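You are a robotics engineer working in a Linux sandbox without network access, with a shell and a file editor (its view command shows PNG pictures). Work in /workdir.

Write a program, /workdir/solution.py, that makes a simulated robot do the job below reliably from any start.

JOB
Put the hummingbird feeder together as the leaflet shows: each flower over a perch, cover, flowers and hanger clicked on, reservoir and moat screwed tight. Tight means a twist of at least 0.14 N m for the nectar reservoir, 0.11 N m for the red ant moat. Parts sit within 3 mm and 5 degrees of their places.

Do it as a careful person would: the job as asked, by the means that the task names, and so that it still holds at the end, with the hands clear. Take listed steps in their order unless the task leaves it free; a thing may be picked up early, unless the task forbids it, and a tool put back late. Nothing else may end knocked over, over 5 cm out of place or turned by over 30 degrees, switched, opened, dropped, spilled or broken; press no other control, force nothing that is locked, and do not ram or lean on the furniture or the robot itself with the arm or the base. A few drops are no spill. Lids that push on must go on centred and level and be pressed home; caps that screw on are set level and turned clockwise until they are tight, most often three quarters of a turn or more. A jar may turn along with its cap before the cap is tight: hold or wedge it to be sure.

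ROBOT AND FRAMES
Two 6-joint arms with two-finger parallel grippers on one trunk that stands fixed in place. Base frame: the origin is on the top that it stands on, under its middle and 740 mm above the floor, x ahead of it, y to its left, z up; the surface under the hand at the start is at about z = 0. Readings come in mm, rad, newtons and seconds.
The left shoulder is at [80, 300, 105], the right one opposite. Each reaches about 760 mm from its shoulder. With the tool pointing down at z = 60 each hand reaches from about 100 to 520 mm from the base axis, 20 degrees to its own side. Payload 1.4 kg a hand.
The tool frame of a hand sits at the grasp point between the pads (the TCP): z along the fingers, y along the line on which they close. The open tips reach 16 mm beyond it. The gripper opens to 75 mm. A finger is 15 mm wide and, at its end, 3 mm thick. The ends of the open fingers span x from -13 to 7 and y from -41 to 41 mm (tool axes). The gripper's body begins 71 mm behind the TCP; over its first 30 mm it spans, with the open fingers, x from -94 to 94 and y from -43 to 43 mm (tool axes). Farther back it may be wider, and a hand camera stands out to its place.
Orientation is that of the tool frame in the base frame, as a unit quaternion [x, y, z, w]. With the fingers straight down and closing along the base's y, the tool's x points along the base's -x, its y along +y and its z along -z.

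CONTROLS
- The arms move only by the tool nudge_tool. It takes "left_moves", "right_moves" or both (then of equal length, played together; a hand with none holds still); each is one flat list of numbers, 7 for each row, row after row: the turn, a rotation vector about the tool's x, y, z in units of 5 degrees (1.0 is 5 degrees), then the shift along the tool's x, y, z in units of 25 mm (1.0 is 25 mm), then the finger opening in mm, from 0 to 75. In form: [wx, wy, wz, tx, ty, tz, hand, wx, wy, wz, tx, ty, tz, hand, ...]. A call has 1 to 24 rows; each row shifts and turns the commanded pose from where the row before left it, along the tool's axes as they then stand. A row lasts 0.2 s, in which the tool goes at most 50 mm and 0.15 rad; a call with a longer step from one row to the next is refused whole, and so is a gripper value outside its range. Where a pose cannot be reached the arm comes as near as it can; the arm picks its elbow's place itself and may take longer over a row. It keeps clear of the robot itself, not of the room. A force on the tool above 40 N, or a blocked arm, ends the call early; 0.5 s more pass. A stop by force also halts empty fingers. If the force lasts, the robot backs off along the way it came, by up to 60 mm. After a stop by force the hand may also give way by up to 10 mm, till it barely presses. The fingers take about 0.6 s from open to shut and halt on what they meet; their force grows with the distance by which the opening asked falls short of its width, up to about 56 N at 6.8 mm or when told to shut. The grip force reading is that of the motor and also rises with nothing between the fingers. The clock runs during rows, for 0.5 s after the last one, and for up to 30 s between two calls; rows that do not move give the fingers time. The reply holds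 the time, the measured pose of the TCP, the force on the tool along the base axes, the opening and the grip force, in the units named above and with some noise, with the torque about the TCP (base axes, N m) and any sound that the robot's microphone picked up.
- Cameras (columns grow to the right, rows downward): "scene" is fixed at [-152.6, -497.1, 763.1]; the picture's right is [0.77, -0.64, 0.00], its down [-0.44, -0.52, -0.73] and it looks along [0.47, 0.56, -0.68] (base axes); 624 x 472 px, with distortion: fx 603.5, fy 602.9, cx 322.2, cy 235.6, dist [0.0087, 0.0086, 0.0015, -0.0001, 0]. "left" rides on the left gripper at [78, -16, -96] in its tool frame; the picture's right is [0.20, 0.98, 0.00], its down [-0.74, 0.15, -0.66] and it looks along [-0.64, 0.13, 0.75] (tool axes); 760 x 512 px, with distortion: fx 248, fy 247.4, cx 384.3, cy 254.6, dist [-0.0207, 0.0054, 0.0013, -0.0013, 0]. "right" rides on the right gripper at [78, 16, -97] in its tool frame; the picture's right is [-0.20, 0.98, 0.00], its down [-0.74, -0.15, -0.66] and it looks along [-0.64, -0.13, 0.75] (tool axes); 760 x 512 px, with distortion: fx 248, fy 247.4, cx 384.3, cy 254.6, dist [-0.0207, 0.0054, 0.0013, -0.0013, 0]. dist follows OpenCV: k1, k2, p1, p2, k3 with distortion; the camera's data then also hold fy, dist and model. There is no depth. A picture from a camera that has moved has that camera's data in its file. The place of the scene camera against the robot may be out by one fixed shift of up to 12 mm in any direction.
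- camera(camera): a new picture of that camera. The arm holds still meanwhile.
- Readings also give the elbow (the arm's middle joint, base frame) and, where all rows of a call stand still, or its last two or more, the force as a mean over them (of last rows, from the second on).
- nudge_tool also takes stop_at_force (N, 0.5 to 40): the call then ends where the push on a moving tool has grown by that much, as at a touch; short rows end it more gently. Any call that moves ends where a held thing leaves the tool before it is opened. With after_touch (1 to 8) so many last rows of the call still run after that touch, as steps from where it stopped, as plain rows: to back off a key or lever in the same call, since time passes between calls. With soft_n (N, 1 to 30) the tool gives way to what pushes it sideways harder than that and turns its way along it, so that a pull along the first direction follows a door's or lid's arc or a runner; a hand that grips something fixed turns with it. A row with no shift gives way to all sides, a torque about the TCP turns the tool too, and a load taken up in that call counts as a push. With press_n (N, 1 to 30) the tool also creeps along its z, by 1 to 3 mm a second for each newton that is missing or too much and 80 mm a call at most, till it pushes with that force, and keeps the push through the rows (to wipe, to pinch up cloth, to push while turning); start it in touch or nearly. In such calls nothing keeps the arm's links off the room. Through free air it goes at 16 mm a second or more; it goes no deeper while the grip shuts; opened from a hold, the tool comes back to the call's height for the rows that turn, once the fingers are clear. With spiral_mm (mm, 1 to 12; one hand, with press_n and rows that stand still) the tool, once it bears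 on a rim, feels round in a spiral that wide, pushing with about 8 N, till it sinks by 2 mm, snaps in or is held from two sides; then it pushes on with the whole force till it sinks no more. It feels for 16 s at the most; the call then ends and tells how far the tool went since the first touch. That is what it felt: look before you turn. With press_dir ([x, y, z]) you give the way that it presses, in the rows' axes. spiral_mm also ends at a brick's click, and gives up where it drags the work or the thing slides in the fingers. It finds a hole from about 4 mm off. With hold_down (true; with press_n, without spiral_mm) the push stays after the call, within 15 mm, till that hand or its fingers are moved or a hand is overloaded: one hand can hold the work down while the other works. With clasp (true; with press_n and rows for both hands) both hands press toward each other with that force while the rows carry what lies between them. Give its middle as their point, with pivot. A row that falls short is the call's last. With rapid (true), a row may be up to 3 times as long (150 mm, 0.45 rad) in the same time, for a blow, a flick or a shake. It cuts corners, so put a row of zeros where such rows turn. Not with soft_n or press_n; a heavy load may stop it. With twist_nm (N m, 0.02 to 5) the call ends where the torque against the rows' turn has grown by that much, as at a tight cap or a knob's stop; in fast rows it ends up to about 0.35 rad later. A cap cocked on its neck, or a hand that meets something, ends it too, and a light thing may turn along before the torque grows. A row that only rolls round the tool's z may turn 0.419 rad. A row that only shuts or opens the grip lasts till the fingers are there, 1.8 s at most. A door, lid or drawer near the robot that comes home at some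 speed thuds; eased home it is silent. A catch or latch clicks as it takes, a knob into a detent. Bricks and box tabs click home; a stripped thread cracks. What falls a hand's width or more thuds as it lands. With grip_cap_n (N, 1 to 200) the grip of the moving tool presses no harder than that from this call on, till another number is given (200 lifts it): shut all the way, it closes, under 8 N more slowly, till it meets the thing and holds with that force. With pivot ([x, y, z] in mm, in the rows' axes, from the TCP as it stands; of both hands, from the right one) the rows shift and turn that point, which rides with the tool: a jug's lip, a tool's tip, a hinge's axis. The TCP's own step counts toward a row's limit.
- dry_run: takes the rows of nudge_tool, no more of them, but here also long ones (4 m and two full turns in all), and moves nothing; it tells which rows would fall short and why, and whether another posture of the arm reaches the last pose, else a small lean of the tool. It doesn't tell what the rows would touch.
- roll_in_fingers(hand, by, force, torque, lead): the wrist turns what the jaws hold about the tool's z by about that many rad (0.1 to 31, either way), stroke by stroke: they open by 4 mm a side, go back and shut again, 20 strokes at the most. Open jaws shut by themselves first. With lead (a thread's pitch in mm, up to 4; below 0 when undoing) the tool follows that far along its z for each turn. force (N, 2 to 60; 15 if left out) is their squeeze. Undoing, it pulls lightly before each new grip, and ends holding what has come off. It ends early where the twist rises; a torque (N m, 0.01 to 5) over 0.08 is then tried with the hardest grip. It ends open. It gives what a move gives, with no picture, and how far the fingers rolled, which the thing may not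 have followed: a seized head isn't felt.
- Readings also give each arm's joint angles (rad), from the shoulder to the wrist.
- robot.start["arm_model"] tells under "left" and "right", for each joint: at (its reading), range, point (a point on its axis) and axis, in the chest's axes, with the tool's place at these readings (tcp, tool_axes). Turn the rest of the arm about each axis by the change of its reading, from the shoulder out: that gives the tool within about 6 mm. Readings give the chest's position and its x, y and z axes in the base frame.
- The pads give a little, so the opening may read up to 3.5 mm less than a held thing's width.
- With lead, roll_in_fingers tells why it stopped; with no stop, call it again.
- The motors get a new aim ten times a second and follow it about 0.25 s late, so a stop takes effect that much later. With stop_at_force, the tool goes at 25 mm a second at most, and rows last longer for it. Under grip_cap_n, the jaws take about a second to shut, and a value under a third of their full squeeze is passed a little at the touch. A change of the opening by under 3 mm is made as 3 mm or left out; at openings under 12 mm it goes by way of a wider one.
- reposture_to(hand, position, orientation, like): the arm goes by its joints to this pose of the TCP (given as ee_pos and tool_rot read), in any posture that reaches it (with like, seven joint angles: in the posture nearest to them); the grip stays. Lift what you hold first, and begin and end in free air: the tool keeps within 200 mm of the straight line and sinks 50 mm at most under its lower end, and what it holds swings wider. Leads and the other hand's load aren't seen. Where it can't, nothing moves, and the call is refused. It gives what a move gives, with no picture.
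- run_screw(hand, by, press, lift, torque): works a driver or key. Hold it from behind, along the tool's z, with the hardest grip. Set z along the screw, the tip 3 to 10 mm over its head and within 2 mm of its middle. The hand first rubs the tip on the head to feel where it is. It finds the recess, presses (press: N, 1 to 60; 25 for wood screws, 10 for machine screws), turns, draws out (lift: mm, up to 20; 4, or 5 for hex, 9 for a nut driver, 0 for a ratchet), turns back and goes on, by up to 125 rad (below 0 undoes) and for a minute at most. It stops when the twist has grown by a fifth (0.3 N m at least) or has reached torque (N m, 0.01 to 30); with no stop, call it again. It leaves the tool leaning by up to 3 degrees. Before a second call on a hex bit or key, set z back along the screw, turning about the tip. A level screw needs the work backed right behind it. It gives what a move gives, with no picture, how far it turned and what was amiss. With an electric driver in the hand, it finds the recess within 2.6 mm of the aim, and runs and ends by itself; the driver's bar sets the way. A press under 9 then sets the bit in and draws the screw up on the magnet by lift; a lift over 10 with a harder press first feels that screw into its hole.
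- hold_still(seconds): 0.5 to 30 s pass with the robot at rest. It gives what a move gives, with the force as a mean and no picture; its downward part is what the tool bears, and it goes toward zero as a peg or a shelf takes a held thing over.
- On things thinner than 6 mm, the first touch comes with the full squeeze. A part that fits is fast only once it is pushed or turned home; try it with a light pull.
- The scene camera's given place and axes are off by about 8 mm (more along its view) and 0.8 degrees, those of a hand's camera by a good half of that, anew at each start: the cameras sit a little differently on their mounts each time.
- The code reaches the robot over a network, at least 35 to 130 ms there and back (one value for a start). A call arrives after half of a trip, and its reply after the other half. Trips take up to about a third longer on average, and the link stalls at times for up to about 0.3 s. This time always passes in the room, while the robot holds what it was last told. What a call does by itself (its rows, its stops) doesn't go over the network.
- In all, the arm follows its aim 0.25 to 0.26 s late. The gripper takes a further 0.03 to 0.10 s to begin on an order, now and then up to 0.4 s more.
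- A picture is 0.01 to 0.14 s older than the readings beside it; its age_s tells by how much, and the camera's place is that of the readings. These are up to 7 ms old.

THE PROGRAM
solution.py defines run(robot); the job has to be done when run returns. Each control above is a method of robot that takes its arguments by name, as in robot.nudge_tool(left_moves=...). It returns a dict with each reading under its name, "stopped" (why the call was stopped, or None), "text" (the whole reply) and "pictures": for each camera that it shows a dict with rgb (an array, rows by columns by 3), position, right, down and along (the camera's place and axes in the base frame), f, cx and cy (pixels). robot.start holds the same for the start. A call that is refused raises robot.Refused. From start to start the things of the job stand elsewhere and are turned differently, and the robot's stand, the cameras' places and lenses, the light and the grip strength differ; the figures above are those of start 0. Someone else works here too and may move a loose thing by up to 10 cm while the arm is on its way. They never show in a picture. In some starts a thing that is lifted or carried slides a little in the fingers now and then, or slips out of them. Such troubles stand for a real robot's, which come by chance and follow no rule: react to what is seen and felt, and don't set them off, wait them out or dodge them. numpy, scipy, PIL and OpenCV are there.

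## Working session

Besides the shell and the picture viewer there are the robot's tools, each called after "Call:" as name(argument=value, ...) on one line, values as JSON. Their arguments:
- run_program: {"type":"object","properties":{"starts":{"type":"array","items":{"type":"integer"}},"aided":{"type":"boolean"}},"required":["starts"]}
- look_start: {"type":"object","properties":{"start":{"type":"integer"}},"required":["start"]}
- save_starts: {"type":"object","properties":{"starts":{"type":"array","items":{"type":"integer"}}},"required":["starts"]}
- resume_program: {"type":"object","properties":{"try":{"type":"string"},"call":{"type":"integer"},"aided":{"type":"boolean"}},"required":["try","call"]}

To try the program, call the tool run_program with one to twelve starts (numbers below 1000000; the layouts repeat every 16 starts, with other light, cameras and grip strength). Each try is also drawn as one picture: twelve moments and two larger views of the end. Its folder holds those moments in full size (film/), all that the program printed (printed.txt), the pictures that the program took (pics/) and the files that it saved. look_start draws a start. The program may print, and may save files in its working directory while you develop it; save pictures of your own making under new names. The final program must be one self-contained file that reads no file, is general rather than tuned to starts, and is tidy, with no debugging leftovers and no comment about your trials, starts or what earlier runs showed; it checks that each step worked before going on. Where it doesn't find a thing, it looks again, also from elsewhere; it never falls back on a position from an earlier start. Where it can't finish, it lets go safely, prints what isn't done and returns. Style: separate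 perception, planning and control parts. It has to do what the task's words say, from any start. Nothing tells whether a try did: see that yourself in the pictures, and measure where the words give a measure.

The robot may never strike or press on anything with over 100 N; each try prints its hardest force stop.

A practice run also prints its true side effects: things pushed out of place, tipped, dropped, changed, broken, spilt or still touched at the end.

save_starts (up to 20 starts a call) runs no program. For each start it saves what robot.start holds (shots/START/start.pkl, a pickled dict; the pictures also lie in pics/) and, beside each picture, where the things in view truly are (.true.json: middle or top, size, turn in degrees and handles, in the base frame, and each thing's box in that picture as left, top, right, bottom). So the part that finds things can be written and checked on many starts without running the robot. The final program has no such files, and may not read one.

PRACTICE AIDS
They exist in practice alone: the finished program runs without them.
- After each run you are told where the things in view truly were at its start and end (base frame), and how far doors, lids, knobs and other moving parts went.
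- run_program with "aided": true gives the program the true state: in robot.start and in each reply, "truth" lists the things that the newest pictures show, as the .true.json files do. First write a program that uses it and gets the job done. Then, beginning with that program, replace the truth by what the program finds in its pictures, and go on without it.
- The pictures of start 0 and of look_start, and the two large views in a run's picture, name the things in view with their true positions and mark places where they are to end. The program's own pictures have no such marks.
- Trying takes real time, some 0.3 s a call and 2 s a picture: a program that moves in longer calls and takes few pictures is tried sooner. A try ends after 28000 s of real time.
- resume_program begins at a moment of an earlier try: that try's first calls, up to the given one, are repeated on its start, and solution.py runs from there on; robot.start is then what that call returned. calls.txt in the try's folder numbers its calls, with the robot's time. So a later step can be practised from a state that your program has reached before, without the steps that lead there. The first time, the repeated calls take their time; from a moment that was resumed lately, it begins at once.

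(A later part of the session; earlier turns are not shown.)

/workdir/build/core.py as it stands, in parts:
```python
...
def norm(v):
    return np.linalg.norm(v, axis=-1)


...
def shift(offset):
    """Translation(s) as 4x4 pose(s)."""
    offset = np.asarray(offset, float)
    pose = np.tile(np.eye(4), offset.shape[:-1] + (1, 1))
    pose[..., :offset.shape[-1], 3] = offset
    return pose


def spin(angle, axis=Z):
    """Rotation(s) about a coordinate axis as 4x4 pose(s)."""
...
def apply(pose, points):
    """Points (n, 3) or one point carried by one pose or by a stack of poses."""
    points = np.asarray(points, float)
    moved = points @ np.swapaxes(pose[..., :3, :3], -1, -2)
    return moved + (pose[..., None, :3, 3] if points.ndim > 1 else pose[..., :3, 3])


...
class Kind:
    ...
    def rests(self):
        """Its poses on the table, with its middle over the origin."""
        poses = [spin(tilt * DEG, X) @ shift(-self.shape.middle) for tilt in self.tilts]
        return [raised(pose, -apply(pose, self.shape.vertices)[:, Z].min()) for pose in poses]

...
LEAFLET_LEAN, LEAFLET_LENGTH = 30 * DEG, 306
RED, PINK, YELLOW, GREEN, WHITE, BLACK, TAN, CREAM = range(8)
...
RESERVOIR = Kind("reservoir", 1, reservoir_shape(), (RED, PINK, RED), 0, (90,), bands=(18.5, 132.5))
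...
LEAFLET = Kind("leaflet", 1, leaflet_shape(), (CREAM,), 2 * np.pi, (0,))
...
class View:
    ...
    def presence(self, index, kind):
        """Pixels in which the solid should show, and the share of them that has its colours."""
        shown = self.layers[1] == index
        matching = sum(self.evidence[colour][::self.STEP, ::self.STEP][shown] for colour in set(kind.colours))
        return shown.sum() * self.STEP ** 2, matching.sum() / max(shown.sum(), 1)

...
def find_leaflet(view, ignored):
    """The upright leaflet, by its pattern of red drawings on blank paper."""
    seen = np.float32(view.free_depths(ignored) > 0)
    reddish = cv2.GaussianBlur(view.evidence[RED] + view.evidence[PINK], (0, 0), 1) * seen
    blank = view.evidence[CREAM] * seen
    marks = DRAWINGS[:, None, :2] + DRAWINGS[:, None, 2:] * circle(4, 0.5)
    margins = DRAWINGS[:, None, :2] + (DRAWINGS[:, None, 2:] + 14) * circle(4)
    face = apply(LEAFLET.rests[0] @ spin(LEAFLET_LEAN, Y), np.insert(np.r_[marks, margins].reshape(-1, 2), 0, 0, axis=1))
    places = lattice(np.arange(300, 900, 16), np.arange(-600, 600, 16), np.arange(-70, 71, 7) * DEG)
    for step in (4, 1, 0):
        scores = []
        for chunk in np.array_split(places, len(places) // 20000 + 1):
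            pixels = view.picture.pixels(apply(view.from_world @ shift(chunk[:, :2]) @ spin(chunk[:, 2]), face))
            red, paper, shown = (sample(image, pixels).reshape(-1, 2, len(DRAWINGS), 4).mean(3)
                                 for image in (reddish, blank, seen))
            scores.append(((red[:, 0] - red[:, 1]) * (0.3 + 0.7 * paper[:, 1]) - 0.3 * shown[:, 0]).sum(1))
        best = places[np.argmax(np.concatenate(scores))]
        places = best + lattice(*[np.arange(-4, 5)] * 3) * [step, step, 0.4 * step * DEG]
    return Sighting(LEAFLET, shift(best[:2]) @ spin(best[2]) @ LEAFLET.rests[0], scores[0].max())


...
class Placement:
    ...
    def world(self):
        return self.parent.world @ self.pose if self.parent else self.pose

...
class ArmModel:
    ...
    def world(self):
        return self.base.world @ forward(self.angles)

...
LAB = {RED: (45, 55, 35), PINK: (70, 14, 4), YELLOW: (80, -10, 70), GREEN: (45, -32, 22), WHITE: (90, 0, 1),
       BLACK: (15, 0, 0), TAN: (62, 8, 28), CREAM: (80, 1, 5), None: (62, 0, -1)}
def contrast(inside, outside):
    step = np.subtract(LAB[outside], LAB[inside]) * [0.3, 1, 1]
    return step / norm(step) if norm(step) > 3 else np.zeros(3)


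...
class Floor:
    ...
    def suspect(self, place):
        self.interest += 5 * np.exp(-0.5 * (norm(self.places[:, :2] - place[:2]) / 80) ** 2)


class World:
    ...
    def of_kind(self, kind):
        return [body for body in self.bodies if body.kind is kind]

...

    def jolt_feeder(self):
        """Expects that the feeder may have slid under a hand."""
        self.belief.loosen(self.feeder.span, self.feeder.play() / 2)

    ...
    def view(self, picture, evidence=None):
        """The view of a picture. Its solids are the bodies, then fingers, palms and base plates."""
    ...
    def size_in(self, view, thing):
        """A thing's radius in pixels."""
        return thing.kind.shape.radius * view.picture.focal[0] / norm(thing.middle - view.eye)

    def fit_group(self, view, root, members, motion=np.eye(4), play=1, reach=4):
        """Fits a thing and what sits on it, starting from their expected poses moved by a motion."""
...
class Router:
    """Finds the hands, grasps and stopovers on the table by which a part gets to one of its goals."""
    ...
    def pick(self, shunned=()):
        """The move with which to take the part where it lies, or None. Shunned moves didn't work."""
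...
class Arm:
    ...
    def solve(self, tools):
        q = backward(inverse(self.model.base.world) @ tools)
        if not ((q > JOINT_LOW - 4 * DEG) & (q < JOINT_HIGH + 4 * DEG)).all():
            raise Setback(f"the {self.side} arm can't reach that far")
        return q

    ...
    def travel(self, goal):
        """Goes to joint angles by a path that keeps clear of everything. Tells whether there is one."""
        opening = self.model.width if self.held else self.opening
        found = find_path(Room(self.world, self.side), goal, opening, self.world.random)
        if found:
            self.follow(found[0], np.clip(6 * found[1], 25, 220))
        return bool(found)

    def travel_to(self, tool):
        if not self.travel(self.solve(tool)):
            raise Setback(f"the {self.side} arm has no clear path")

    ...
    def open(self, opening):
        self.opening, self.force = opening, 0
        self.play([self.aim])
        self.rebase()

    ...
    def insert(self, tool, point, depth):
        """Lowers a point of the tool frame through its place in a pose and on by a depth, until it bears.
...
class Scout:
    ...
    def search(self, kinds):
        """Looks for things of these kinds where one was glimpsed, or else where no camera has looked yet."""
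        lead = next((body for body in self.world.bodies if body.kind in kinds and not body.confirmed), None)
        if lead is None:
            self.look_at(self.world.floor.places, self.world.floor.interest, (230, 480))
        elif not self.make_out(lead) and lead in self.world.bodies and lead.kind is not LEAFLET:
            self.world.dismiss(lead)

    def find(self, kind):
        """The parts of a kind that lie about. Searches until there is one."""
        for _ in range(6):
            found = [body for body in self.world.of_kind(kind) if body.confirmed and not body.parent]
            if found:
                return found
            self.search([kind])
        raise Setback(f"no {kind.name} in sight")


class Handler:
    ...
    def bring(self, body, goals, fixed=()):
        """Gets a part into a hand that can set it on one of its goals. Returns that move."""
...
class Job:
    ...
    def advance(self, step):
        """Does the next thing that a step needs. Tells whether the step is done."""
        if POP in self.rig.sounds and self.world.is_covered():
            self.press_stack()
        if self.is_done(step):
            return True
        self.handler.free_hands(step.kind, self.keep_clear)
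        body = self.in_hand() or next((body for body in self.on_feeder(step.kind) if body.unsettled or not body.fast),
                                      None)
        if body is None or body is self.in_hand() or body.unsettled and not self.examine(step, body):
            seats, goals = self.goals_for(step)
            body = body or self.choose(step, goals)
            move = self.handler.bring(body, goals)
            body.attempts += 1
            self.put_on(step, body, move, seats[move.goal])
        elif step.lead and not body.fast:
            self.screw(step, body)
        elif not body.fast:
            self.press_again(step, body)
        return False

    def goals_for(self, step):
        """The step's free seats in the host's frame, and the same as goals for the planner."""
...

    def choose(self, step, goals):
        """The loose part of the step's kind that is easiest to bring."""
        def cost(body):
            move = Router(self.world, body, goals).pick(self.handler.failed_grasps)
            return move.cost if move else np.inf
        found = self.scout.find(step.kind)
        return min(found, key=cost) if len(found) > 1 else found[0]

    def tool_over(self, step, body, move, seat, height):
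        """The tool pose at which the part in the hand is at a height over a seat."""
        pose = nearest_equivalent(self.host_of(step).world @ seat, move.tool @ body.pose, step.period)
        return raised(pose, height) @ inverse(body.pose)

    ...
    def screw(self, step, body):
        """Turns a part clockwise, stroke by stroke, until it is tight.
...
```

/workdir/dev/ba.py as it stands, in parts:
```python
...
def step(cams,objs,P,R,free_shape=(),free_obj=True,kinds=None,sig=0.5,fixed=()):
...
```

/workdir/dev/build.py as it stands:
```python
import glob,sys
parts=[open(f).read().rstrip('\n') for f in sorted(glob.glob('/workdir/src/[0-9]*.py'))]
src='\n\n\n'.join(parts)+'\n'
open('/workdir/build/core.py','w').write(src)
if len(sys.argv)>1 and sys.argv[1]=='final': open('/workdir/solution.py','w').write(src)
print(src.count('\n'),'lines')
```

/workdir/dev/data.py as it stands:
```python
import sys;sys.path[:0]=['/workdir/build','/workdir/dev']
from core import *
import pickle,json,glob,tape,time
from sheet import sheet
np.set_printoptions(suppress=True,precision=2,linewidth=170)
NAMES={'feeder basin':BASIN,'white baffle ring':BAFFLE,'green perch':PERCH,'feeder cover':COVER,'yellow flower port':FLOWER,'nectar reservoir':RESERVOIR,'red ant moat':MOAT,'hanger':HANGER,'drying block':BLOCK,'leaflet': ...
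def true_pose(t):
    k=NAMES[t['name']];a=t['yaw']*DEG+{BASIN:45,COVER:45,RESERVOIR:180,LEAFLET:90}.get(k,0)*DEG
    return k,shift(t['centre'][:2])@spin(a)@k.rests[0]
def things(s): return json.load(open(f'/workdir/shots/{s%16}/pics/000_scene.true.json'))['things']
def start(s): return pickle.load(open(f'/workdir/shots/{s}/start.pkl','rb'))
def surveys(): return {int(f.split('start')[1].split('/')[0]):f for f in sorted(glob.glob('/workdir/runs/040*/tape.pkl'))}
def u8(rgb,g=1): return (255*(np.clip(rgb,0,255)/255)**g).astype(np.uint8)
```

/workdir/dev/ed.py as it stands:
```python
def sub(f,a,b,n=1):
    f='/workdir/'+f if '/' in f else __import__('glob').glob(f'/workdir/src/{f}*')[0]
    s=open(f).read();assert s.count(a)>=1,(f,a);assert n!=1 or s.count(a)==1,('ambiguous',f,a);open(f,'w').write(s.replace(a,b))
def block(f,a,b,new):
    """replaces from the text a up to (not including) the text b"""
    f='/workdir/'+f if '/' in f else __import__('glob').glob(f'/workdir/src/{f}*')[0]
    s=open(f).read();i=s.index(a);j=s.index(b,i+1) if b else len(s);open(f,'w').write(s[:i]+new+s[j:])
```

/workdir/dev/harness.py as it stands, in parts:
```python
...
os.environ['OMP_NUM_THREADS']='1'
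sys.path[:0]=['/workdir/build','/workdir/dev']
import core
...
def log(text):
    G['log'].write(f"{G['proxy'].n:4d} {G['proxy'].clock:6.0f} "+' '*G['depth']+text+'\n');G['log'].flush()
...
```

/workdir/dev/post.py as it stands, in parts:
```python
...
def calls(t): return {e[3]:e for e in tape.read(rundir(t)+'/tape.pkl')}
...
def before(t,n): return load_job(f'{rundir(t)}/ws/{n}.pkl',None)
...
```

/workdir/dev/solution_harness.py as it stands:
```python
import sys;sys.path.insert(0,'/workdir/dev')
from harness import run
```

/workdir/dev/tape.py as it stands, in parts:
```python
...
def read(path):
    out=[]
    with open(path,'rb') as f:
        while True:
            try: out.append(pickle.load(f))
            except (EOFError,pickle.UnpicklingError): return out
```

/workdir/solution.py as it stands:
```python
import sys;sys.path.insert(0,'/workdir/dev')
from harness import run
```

View /tmp/a.png

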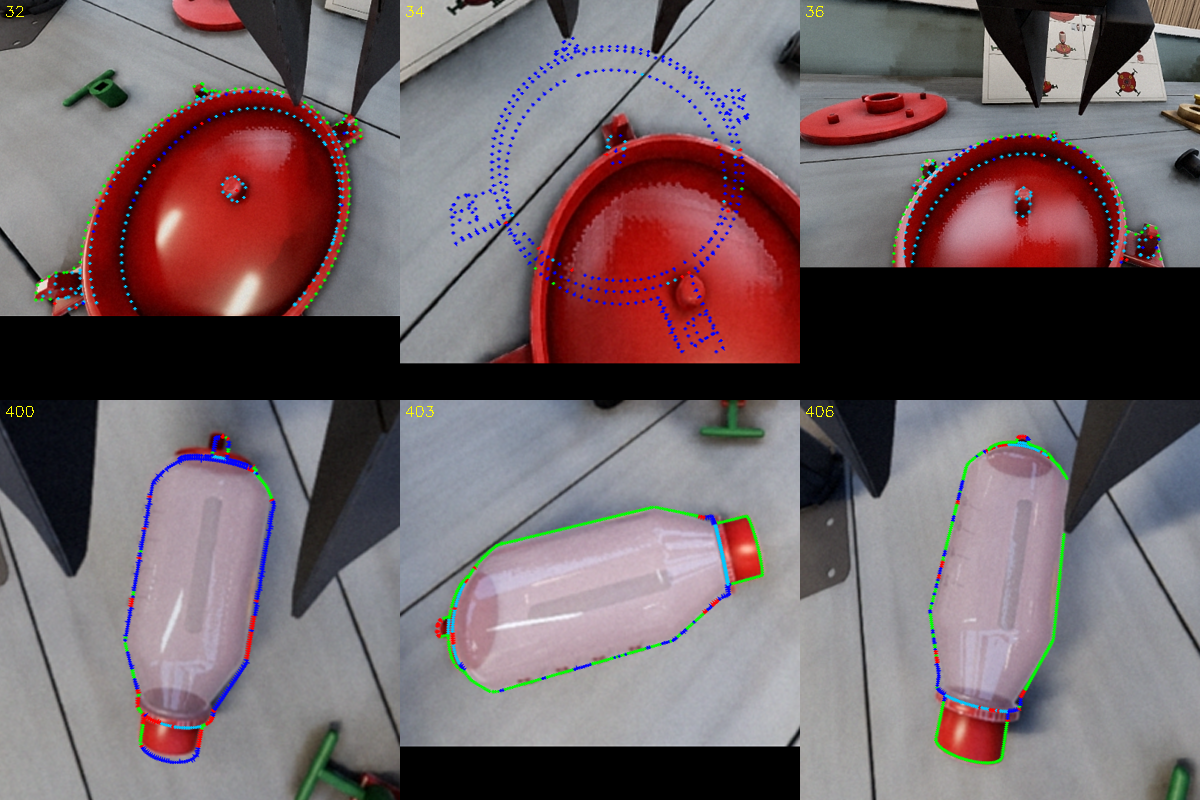

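```bash
cd /workdir; python3 - <<'E'
import sys;sys.path.insert(0,'/workdir/dev')
from ed import *
sub('70','''        if not self.travel(self.solve(tool)):
''','''        if not any(self.travel(self.solve(tool)) for _ in range(4)):  # each search draws other waypoints
''')
sub('80','''            self.search([kind])
        raise''','''            self.search([kind])
        self.world.reconsider(kind)
        raise''')
sub('55','''    def jolt_feeder(self):''','''    def reconsider(self, kind):
        """Gives the dismissed sightings of a kind another chance."""
        for body in [body for body in self.decoys if body.kind is kind]:
            self.decoys.remove(body)
            self.floor.suspect(body.middle)

    def jolt_feeder(self):''')
sub('80','''            seats, goals = self.goals_for(step)
            body = body or self.choose(step, goals)
''','''            candidates = [body] if body else self.scout.find(step.kind)
            seats, goals = self.goals_for(step)
            body = self.choose(candidates, goals)
''')
block('80','    def choose(self, step, goals):','    def tool_over','''    def choose(self, candidates, goals):
        """The part that is easiest to bring."""
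        def cost(body):
            move = Router(self.world, body, goals).pick(self.handler.failed_grasps)
            return move.cost if move else np.inf
        return min(candidates, key=cost) if len(candidates) > 1 else candidates[0]

''')
E
python3 dev/build.py; dev/pp <<'E'
import core
c0=core.contrast;R=[]
for t in ('054_start38','054_start41','054_start35','052_start23','054_start44'):
  k=0
  for n in sorted(calls(t)):
    if calls(t)[n][0]=='camera' and calls(t)[n][1]['camera']!='scene' and n>30 and k<14:
        w=before(t,n);p=pic(t,n);v=w.view(p);b=w.of_kind(RESERVOIR)[0]
        if b.parent or w.size_in(v,b)<50 or v.presence(v.bodies.index(b),RESERVOIR)[0]<3000: continue
        k+=1;r=[]
        for g in (1,2,3):
            core.contrast=lambda a,o:c0(a,o)*(g if a==PINK else 1)
            r+=[w.fit_group(v,b,[b],reach=6).overall,max(w.fit_group(v,b,[b],shift([x,y,0]),reach=6).overall for x,y in((25,25),(-25,25)))]
        R.append(r)
R=np.array(R);print(len(R));print(np.percentile(R*100,[0,10,50,90,100],axis=0))
E
```

```text
3059 lines
50
[[23.   0.7 26.5  1.3 24.7  1.9]
 [55.2  5.5 68.1  6.9 71.9  8.2]
 [83.3  9.7 89.2 12.3 89.8 13.7]
 [95.9 28.3 95.6 32.8 96.2 33.6]
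 [99.4 53.7 99.5 54.2 99.4 55.5]]
```

```bash
cd /workdir; python3 - <<'E'
import sys;sys.path.insert(0,'/workdir/dev')
from ed import *
sub('50','''    step = np.subtract(LAB[outside], LAB[inside]) * [0.3, 1, 1]
    return step / norm(step) if norm(step) > 3 else np.zeros(3)
''','''    """The direction of the colour step across an edge. The faint edges of clear plastic count for more."""
    step = np.subtract(LAB[outside], LAB[inside]) * [0.3, 1, 1]
    return step / norm(step) * (2.5 if inside == PINK else 1) if norm(step) > 3 else np.zeros(3)
''')
E
python3 dev/build.py final; awk 'length>120{print FILENAME": "FNR}' solution.py; head -30 solution.py; cat dev/build.py; python3 dev/mock.py 9 2>&1 | tail -3
```

```text
3060 lines
solution.py: 851
"""Assemble the hummingbird feeder with two arms.

Parts of the program, in this order:
  models      geometry, the shapes of the parts, the kinematics of the arms
  perception  colour search, edge fitting, and a filter that keeps parts and arms calibrated
  planning    collision checks, grasps and regrasps, paths, viewpoints, the work spot
  control     joint-space motion, gripping, lowering, pressing, turning
  task        the steps of the leaflet, each with its check and its recovery

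Lengths are in mm, forces in N, torques in N m, angles in rad unless a name says degrees.
"""
from dataclasses import dataclass, replace
from functools import cached_property, lru_cache, partial

import cv2
import numpy as np
from scipy.sparse.csgraph import dijkstra
from scipy.spatial import ConvexHull, cKDTree
from scipy.spatial.distance import cdist
from scipy.spatial.transform import Rotation


# ======================================================================================
# Models: geometry
# ======================================================================================

DEG = np.pi / 180
X, Y, Z = 0, 1, 2
UP = np.array([0.0, 0.0, 1.0])

import glob,sys
parts=[open(f).read().rstrip('\n') for f in sorted(glob.glob('/workdir/src/[0-9]*.py'))]
src='\n\n\n'.join(parts)+'\n'
open('/workdir/build/core.py','w').write(src)
if len(sys.argv)>1 and sys.argv[1]=='final': open('/workdir/solution.py','w').write(src)
print(src.count('\n'),'lines')
   ! 1     if force>=20: a.rig.heard+='snap'
   ! 1                   ^^^^^^^^^^^
   ! 1 AttributeError: 'Rig' object has no attribute 'heard'
```

```bash
cd /workdir; sed -n 851p solution.py; sed -i "s/a.rig.heard+='snap'/a.rig.sounds.add('snap')/" dev/mock.py; grep -n "close" dev/mock.py; python3 - <<'E'
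import sys;sys.path.insert(0,'/workdir/dev')
from ed import *
sub('45','''    face = apply(LEAFLET.rests[0] @ spin(LEAFLET_LEAN, Y), np.insert(np.r_[marks, margins].reshape(-1, 2), 0, 0, axis=1))
''','''    spots = np.insert(np.r_[marks, margins].reshape(-1, 2), 0, 0, axis=1)
    face = apply(LEAFLET.rests[0] @ spin(LEAFLET_LEAN, Y), spots)
''')
E
python3 dev/build.py final; python3 dev/mock.py 9 2>&1 | tail -3
```

```text
    face = apply(LEAFLET.rests[0] @ spin(LEAFLET_LEAN, Y), np.insert(np.r_[marks, margins].reshape(-1, 2), 0, 0, axis=1))
3061 lines
   bas:L0 vL0 baf:L10 >L10 cov:L10 >L10 per:R10 >R10 per:L0 >L0 per:R10 >R10 STOW flo:L0 vL0 per:R36 >R36 flo:L0 >L0 flo:L0 >L0 flo:L20 >L20
   ! 16 Trying again: no flower in sight.
   ! 1 Giving up: no flower in sight. Not done: flower, reservoir, moat, hanger.
```

Call:
run_program(starts=[50,57])

```text
start 50: the program ran to its end; ended at 1444 s after 700 calls; force stops 0; side effects: none; picture: runs/055_start50/film.png
truly, at the start (base frame, mm): feeder basin middle [314.0, -204.0, 13.0], turned -180.0 degrees; white baffle ring middle [157.0, -186.0, 9.0], turned -79.0 degrees; green perch middle [139.0, 99.0, 10.0], turned -38.0 degrees; green perch middle [451.0, 212.0, 10.0], turned 80.0 degrees; green perch middle [81.0, -445.0, 10.0], turned 22.0 degrees; green perch middle [541.0, -446.0, 10.0], turned -80.0 degrees; feeder cover middle [406.0, 51.0, 15.0], turned -97.0 degrees; yellow flower port middle [159.0, -83.0, 11.0], turned -35.0 degrees; yellow flower port middle [274.0, -363.0, 11.0], turned 137.0 degrees; yellow flower port middle [253.0, -100.0, 11.0], turned -9.0 degrees; yellow flower port middle [176.0, -308.0, 11.0], turned -62.0 degrees; nectar reservoir middle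 [327.0, -576.0, 29.0], turned -34.0 degrees; red ant moat middle [449.0, -163.0, 20.0], turned 38.0 degrees; hanger middle [329.0, -76.0, 8.0], turned 2.0 degrees; drying block middle [410.0, -350.0, 13.0], turned -90.0 degrees; leaflet middle [614.0, -180.0, 133.0], turned -90.0 degrees
truly, at the end (base frame, mm): feeder basin middle [310.0, 72.0, 13.0], turned 36.0 degrees; white baffle ring middle [309.0, 71.0, 13.0], turned 102.0 degrees; green perch middle [325.0, 168.0, 14.0], turned 81.0 degrees; green perch middle [295.0, -25.0, 14.0], turned -99.0 degrees; green perch middle [213.0, 87.0, 14.0], turned 171.0 degrees; green perch middle [406.0, 56.0, 14.0], turned -9.0 degrees; feeder cover middle [310.0, 72.0, 34.0], turned -144.0 degrees; yellow flower port middle [358.0, 64.0, 41.0], turned 121.0 degrees; yellow flower port middle [262.0, 80.0, 41.0], turned 34.0 degrees; yellow flower port middle [318.0, 120.0, 41.0], turned 21.0 degrees; yellow flower port middle [302.0, 23.0, 41.0], turned 156.0 degrees; nectar reservoir middle [310.0, 72.0, 107.0], turned 46.0 degrees; red ant moat middle [310.0, 72.0, 189.0], turned 61.0 degrees; hanger middle [310.0, 72.0, 229.0], turned 178.0 degrees; drying block middle [410.0, -350.0, 13.0], turned -90.0 degrees; leaflet middle [614.0, -180.0, 133.0], turned -90.0 degrees
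The feeder is put together.

start 57: the program ran to its end; ended at 1560 s after 715 calls; force stops 0; side effects: none; picture: runs/055_start57/film.png
truly, at the start (base frame, mm): feeder basin middle [350.0, 70.0, 13.0], turned -90.0 degrees; white baffle ring middle [348.0, 521.0, 9.0], turned 178.0 degrees; green perch middle [177.0, 113.0, 10.0], turned -166.0 degrees; green perch middle [496.0, 301.0, 10.0], turned -30.0 degrees; green perch middle [107.0, -53.0, 10.0], turned 43.0 degrees; green perch middle [379.0, -227.0, 10.0], turned -69.0 degrees; feeder cover middle [236.0, 318.0, 15.0], turned 58.0 degrees; yellow flower port middle [453.0, 176.0, 11.0], turned 81.0 degrees; yellow flower port middle [514.0, 107.0, 11.0], turned -37.0 degrees; yellow flower port middle [203.0, -1.0, 11.0], turned -108.0 degrees; nectar reservoir middle [321.0, -82.0, 29.0], turned 82.0 degrees; red ant moat middle [541.0, -280.0, 20.0], turned 37.0 degrees; hanger middle [620.0, 431.0, 8.0], turned 54.0 degrees; drying block middle [439.0, -98.0, 13.0], turned -87.0 degrees; leaflet middle [664.0, 70.0, 133.0], turned -90.0 degrees
truly, at the end (base frame, mm): feeder basin middle [314.0, 90.0, 13.0], turned 106.0 degrees; green perch middle [360.0, 175.0, 14.0], turned 61.0 degrees; green perch middle [267.0, 4.0, 14.0], turned -119.0 degrees; green perch middle [228.0, 136.0, 14.0], turned 151.0 degrees; green perch middle [400.0, 43.0, 14.0], turned -29.0 degrees; feeder cover middle [314.0, 90.0, 34.0], turned 106.0 degrees; yellow flower port middle [271.0, 113.0, 42.0], turned 67.0 degrees; yellow flower port middle [357.0, 66.0, 41.0], turned -106.0 degrees; yellow flower port middle [290.0, 47.0, 41.0], turned -156.0 degrees; yellow flower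 port middle [337.0, 132.0, 41.0], turned 101.0 degrees; nectar reservoir middle [314.0, 90.0, 107.0], turned 40.0 degrees; red ant moat middle [314.0, 90.0, 189.0], turned 53.0 degrees; hanger middle [314.0, 90.0, 229.0], turned -70.0 degrees; drying block middle [439.0, -98.0, 13.0], turned -87.0 degrees
Trying again: the hanger lies otherwise than was thought.
Trying again: stopped in row 1 (left hand): the held thing left the tool; the commanded pose is now the measured one.
The feeder is put together.
```

```bash
cd /workdir; cp solution.py /tmp/solution_055.py; mkdir -p dev/versions; cp solution.py dev/versions/055.py; cp dev/solution_harness.py solution.py; grep -n -B6 -A3 "left the tool" runs/055_start57/calls.txt | cut -c1-200 | head -30; tail -3 runs/055_start57/calls.txt | cut -c1-200; cat > dev/twist.py <<'E'
import sys,glob,re
for d in sorted(glob.glob(f'/workdir/runs/{sys.argv[1]}*')):
    L=open(d+'/log.txt').read().split('\n');out=[]
    for i,l in enumerate(L):
        if ' screw(' in l:
            T=[]
            for m in L[i+1:]:
                if '== CK' in m: break
                g=re.search(r'F\[\s*\S+\s+\S+\s+(\S+?)\s*\] Tz(\S+) w(\S+)',m)
                if g and float(g[3])<60 and float(g[1])>2.5: T.append(abs(float(g[2])))
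            if len(T)>6: out.append(l.split('screw(')[1][:3]+f' n{len(T)} med{sorted(T)[len(T)//2]:.2f} '+' '.join(f'{x:.2f}' for x in T[-5:]))
    print(d[-7:],' | '.join(out))
E
python3 dev/twist.py 054
```

```text
713 1551.2 s nudge_tool
714 1556.3 s nudge_tool
715 1560.4 s nudge_tool
start32 res n24 med0.08 0.05 0.06 0.18 0.31 0.38 | moa n37 med0.06 0.06 0.07 0.07 0.25 0.36
start33 res n29 med0.07 0.04 0.13 0.41 0.44 0.10 | moa n39 med0.06 0.05 0.09 0.21 0.31 0.47
start35 res n23 med0.06 0.09 0.06 0.17 0.42 0.41 | moa n43 med0.06 0.06 0.21 0.10 0.27 0.50
start38 res n23 med0.06 0.04 0.03 0.20 0.39 0.48 | moa n34 med0.05 0.03 0.05 0.18 0.32 0.40
start40 res n28 med0.06 0.00 0.01 0.16 0.31 0.41 | moa n37 med0.06 0.05 0.06 0.11 0.30 0.44
start41 res n22 med0.06 0.02 0.06 0.20 0.36 0.43 | moa n37 med0.06 0.05 0.13 0.01 0.41 0.40
start43 res n23 med0.06 0.06 0.02 0.17 0.43 0.40 | moa n31 med0.05 0.05 0.08 0.05 0.26 0.39
start44 res n26 med0.06 0.06 0.05 0.08 0.30 0.46 | moa n42 med0.05 0.04 0.16 0.10 0.36 0.47
start45 res n26 med0.05 0.05 0.03 0.16 0.31 0.40 | moa n41 med0.04 0.02 0.09 0.24 0.00 0.50
start47 res n28 med0.06 0.02 0.17 0.35 0.38 0.13 | moa n47 med0.05 0.18 0.15 0.00 0.32 0.47
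```

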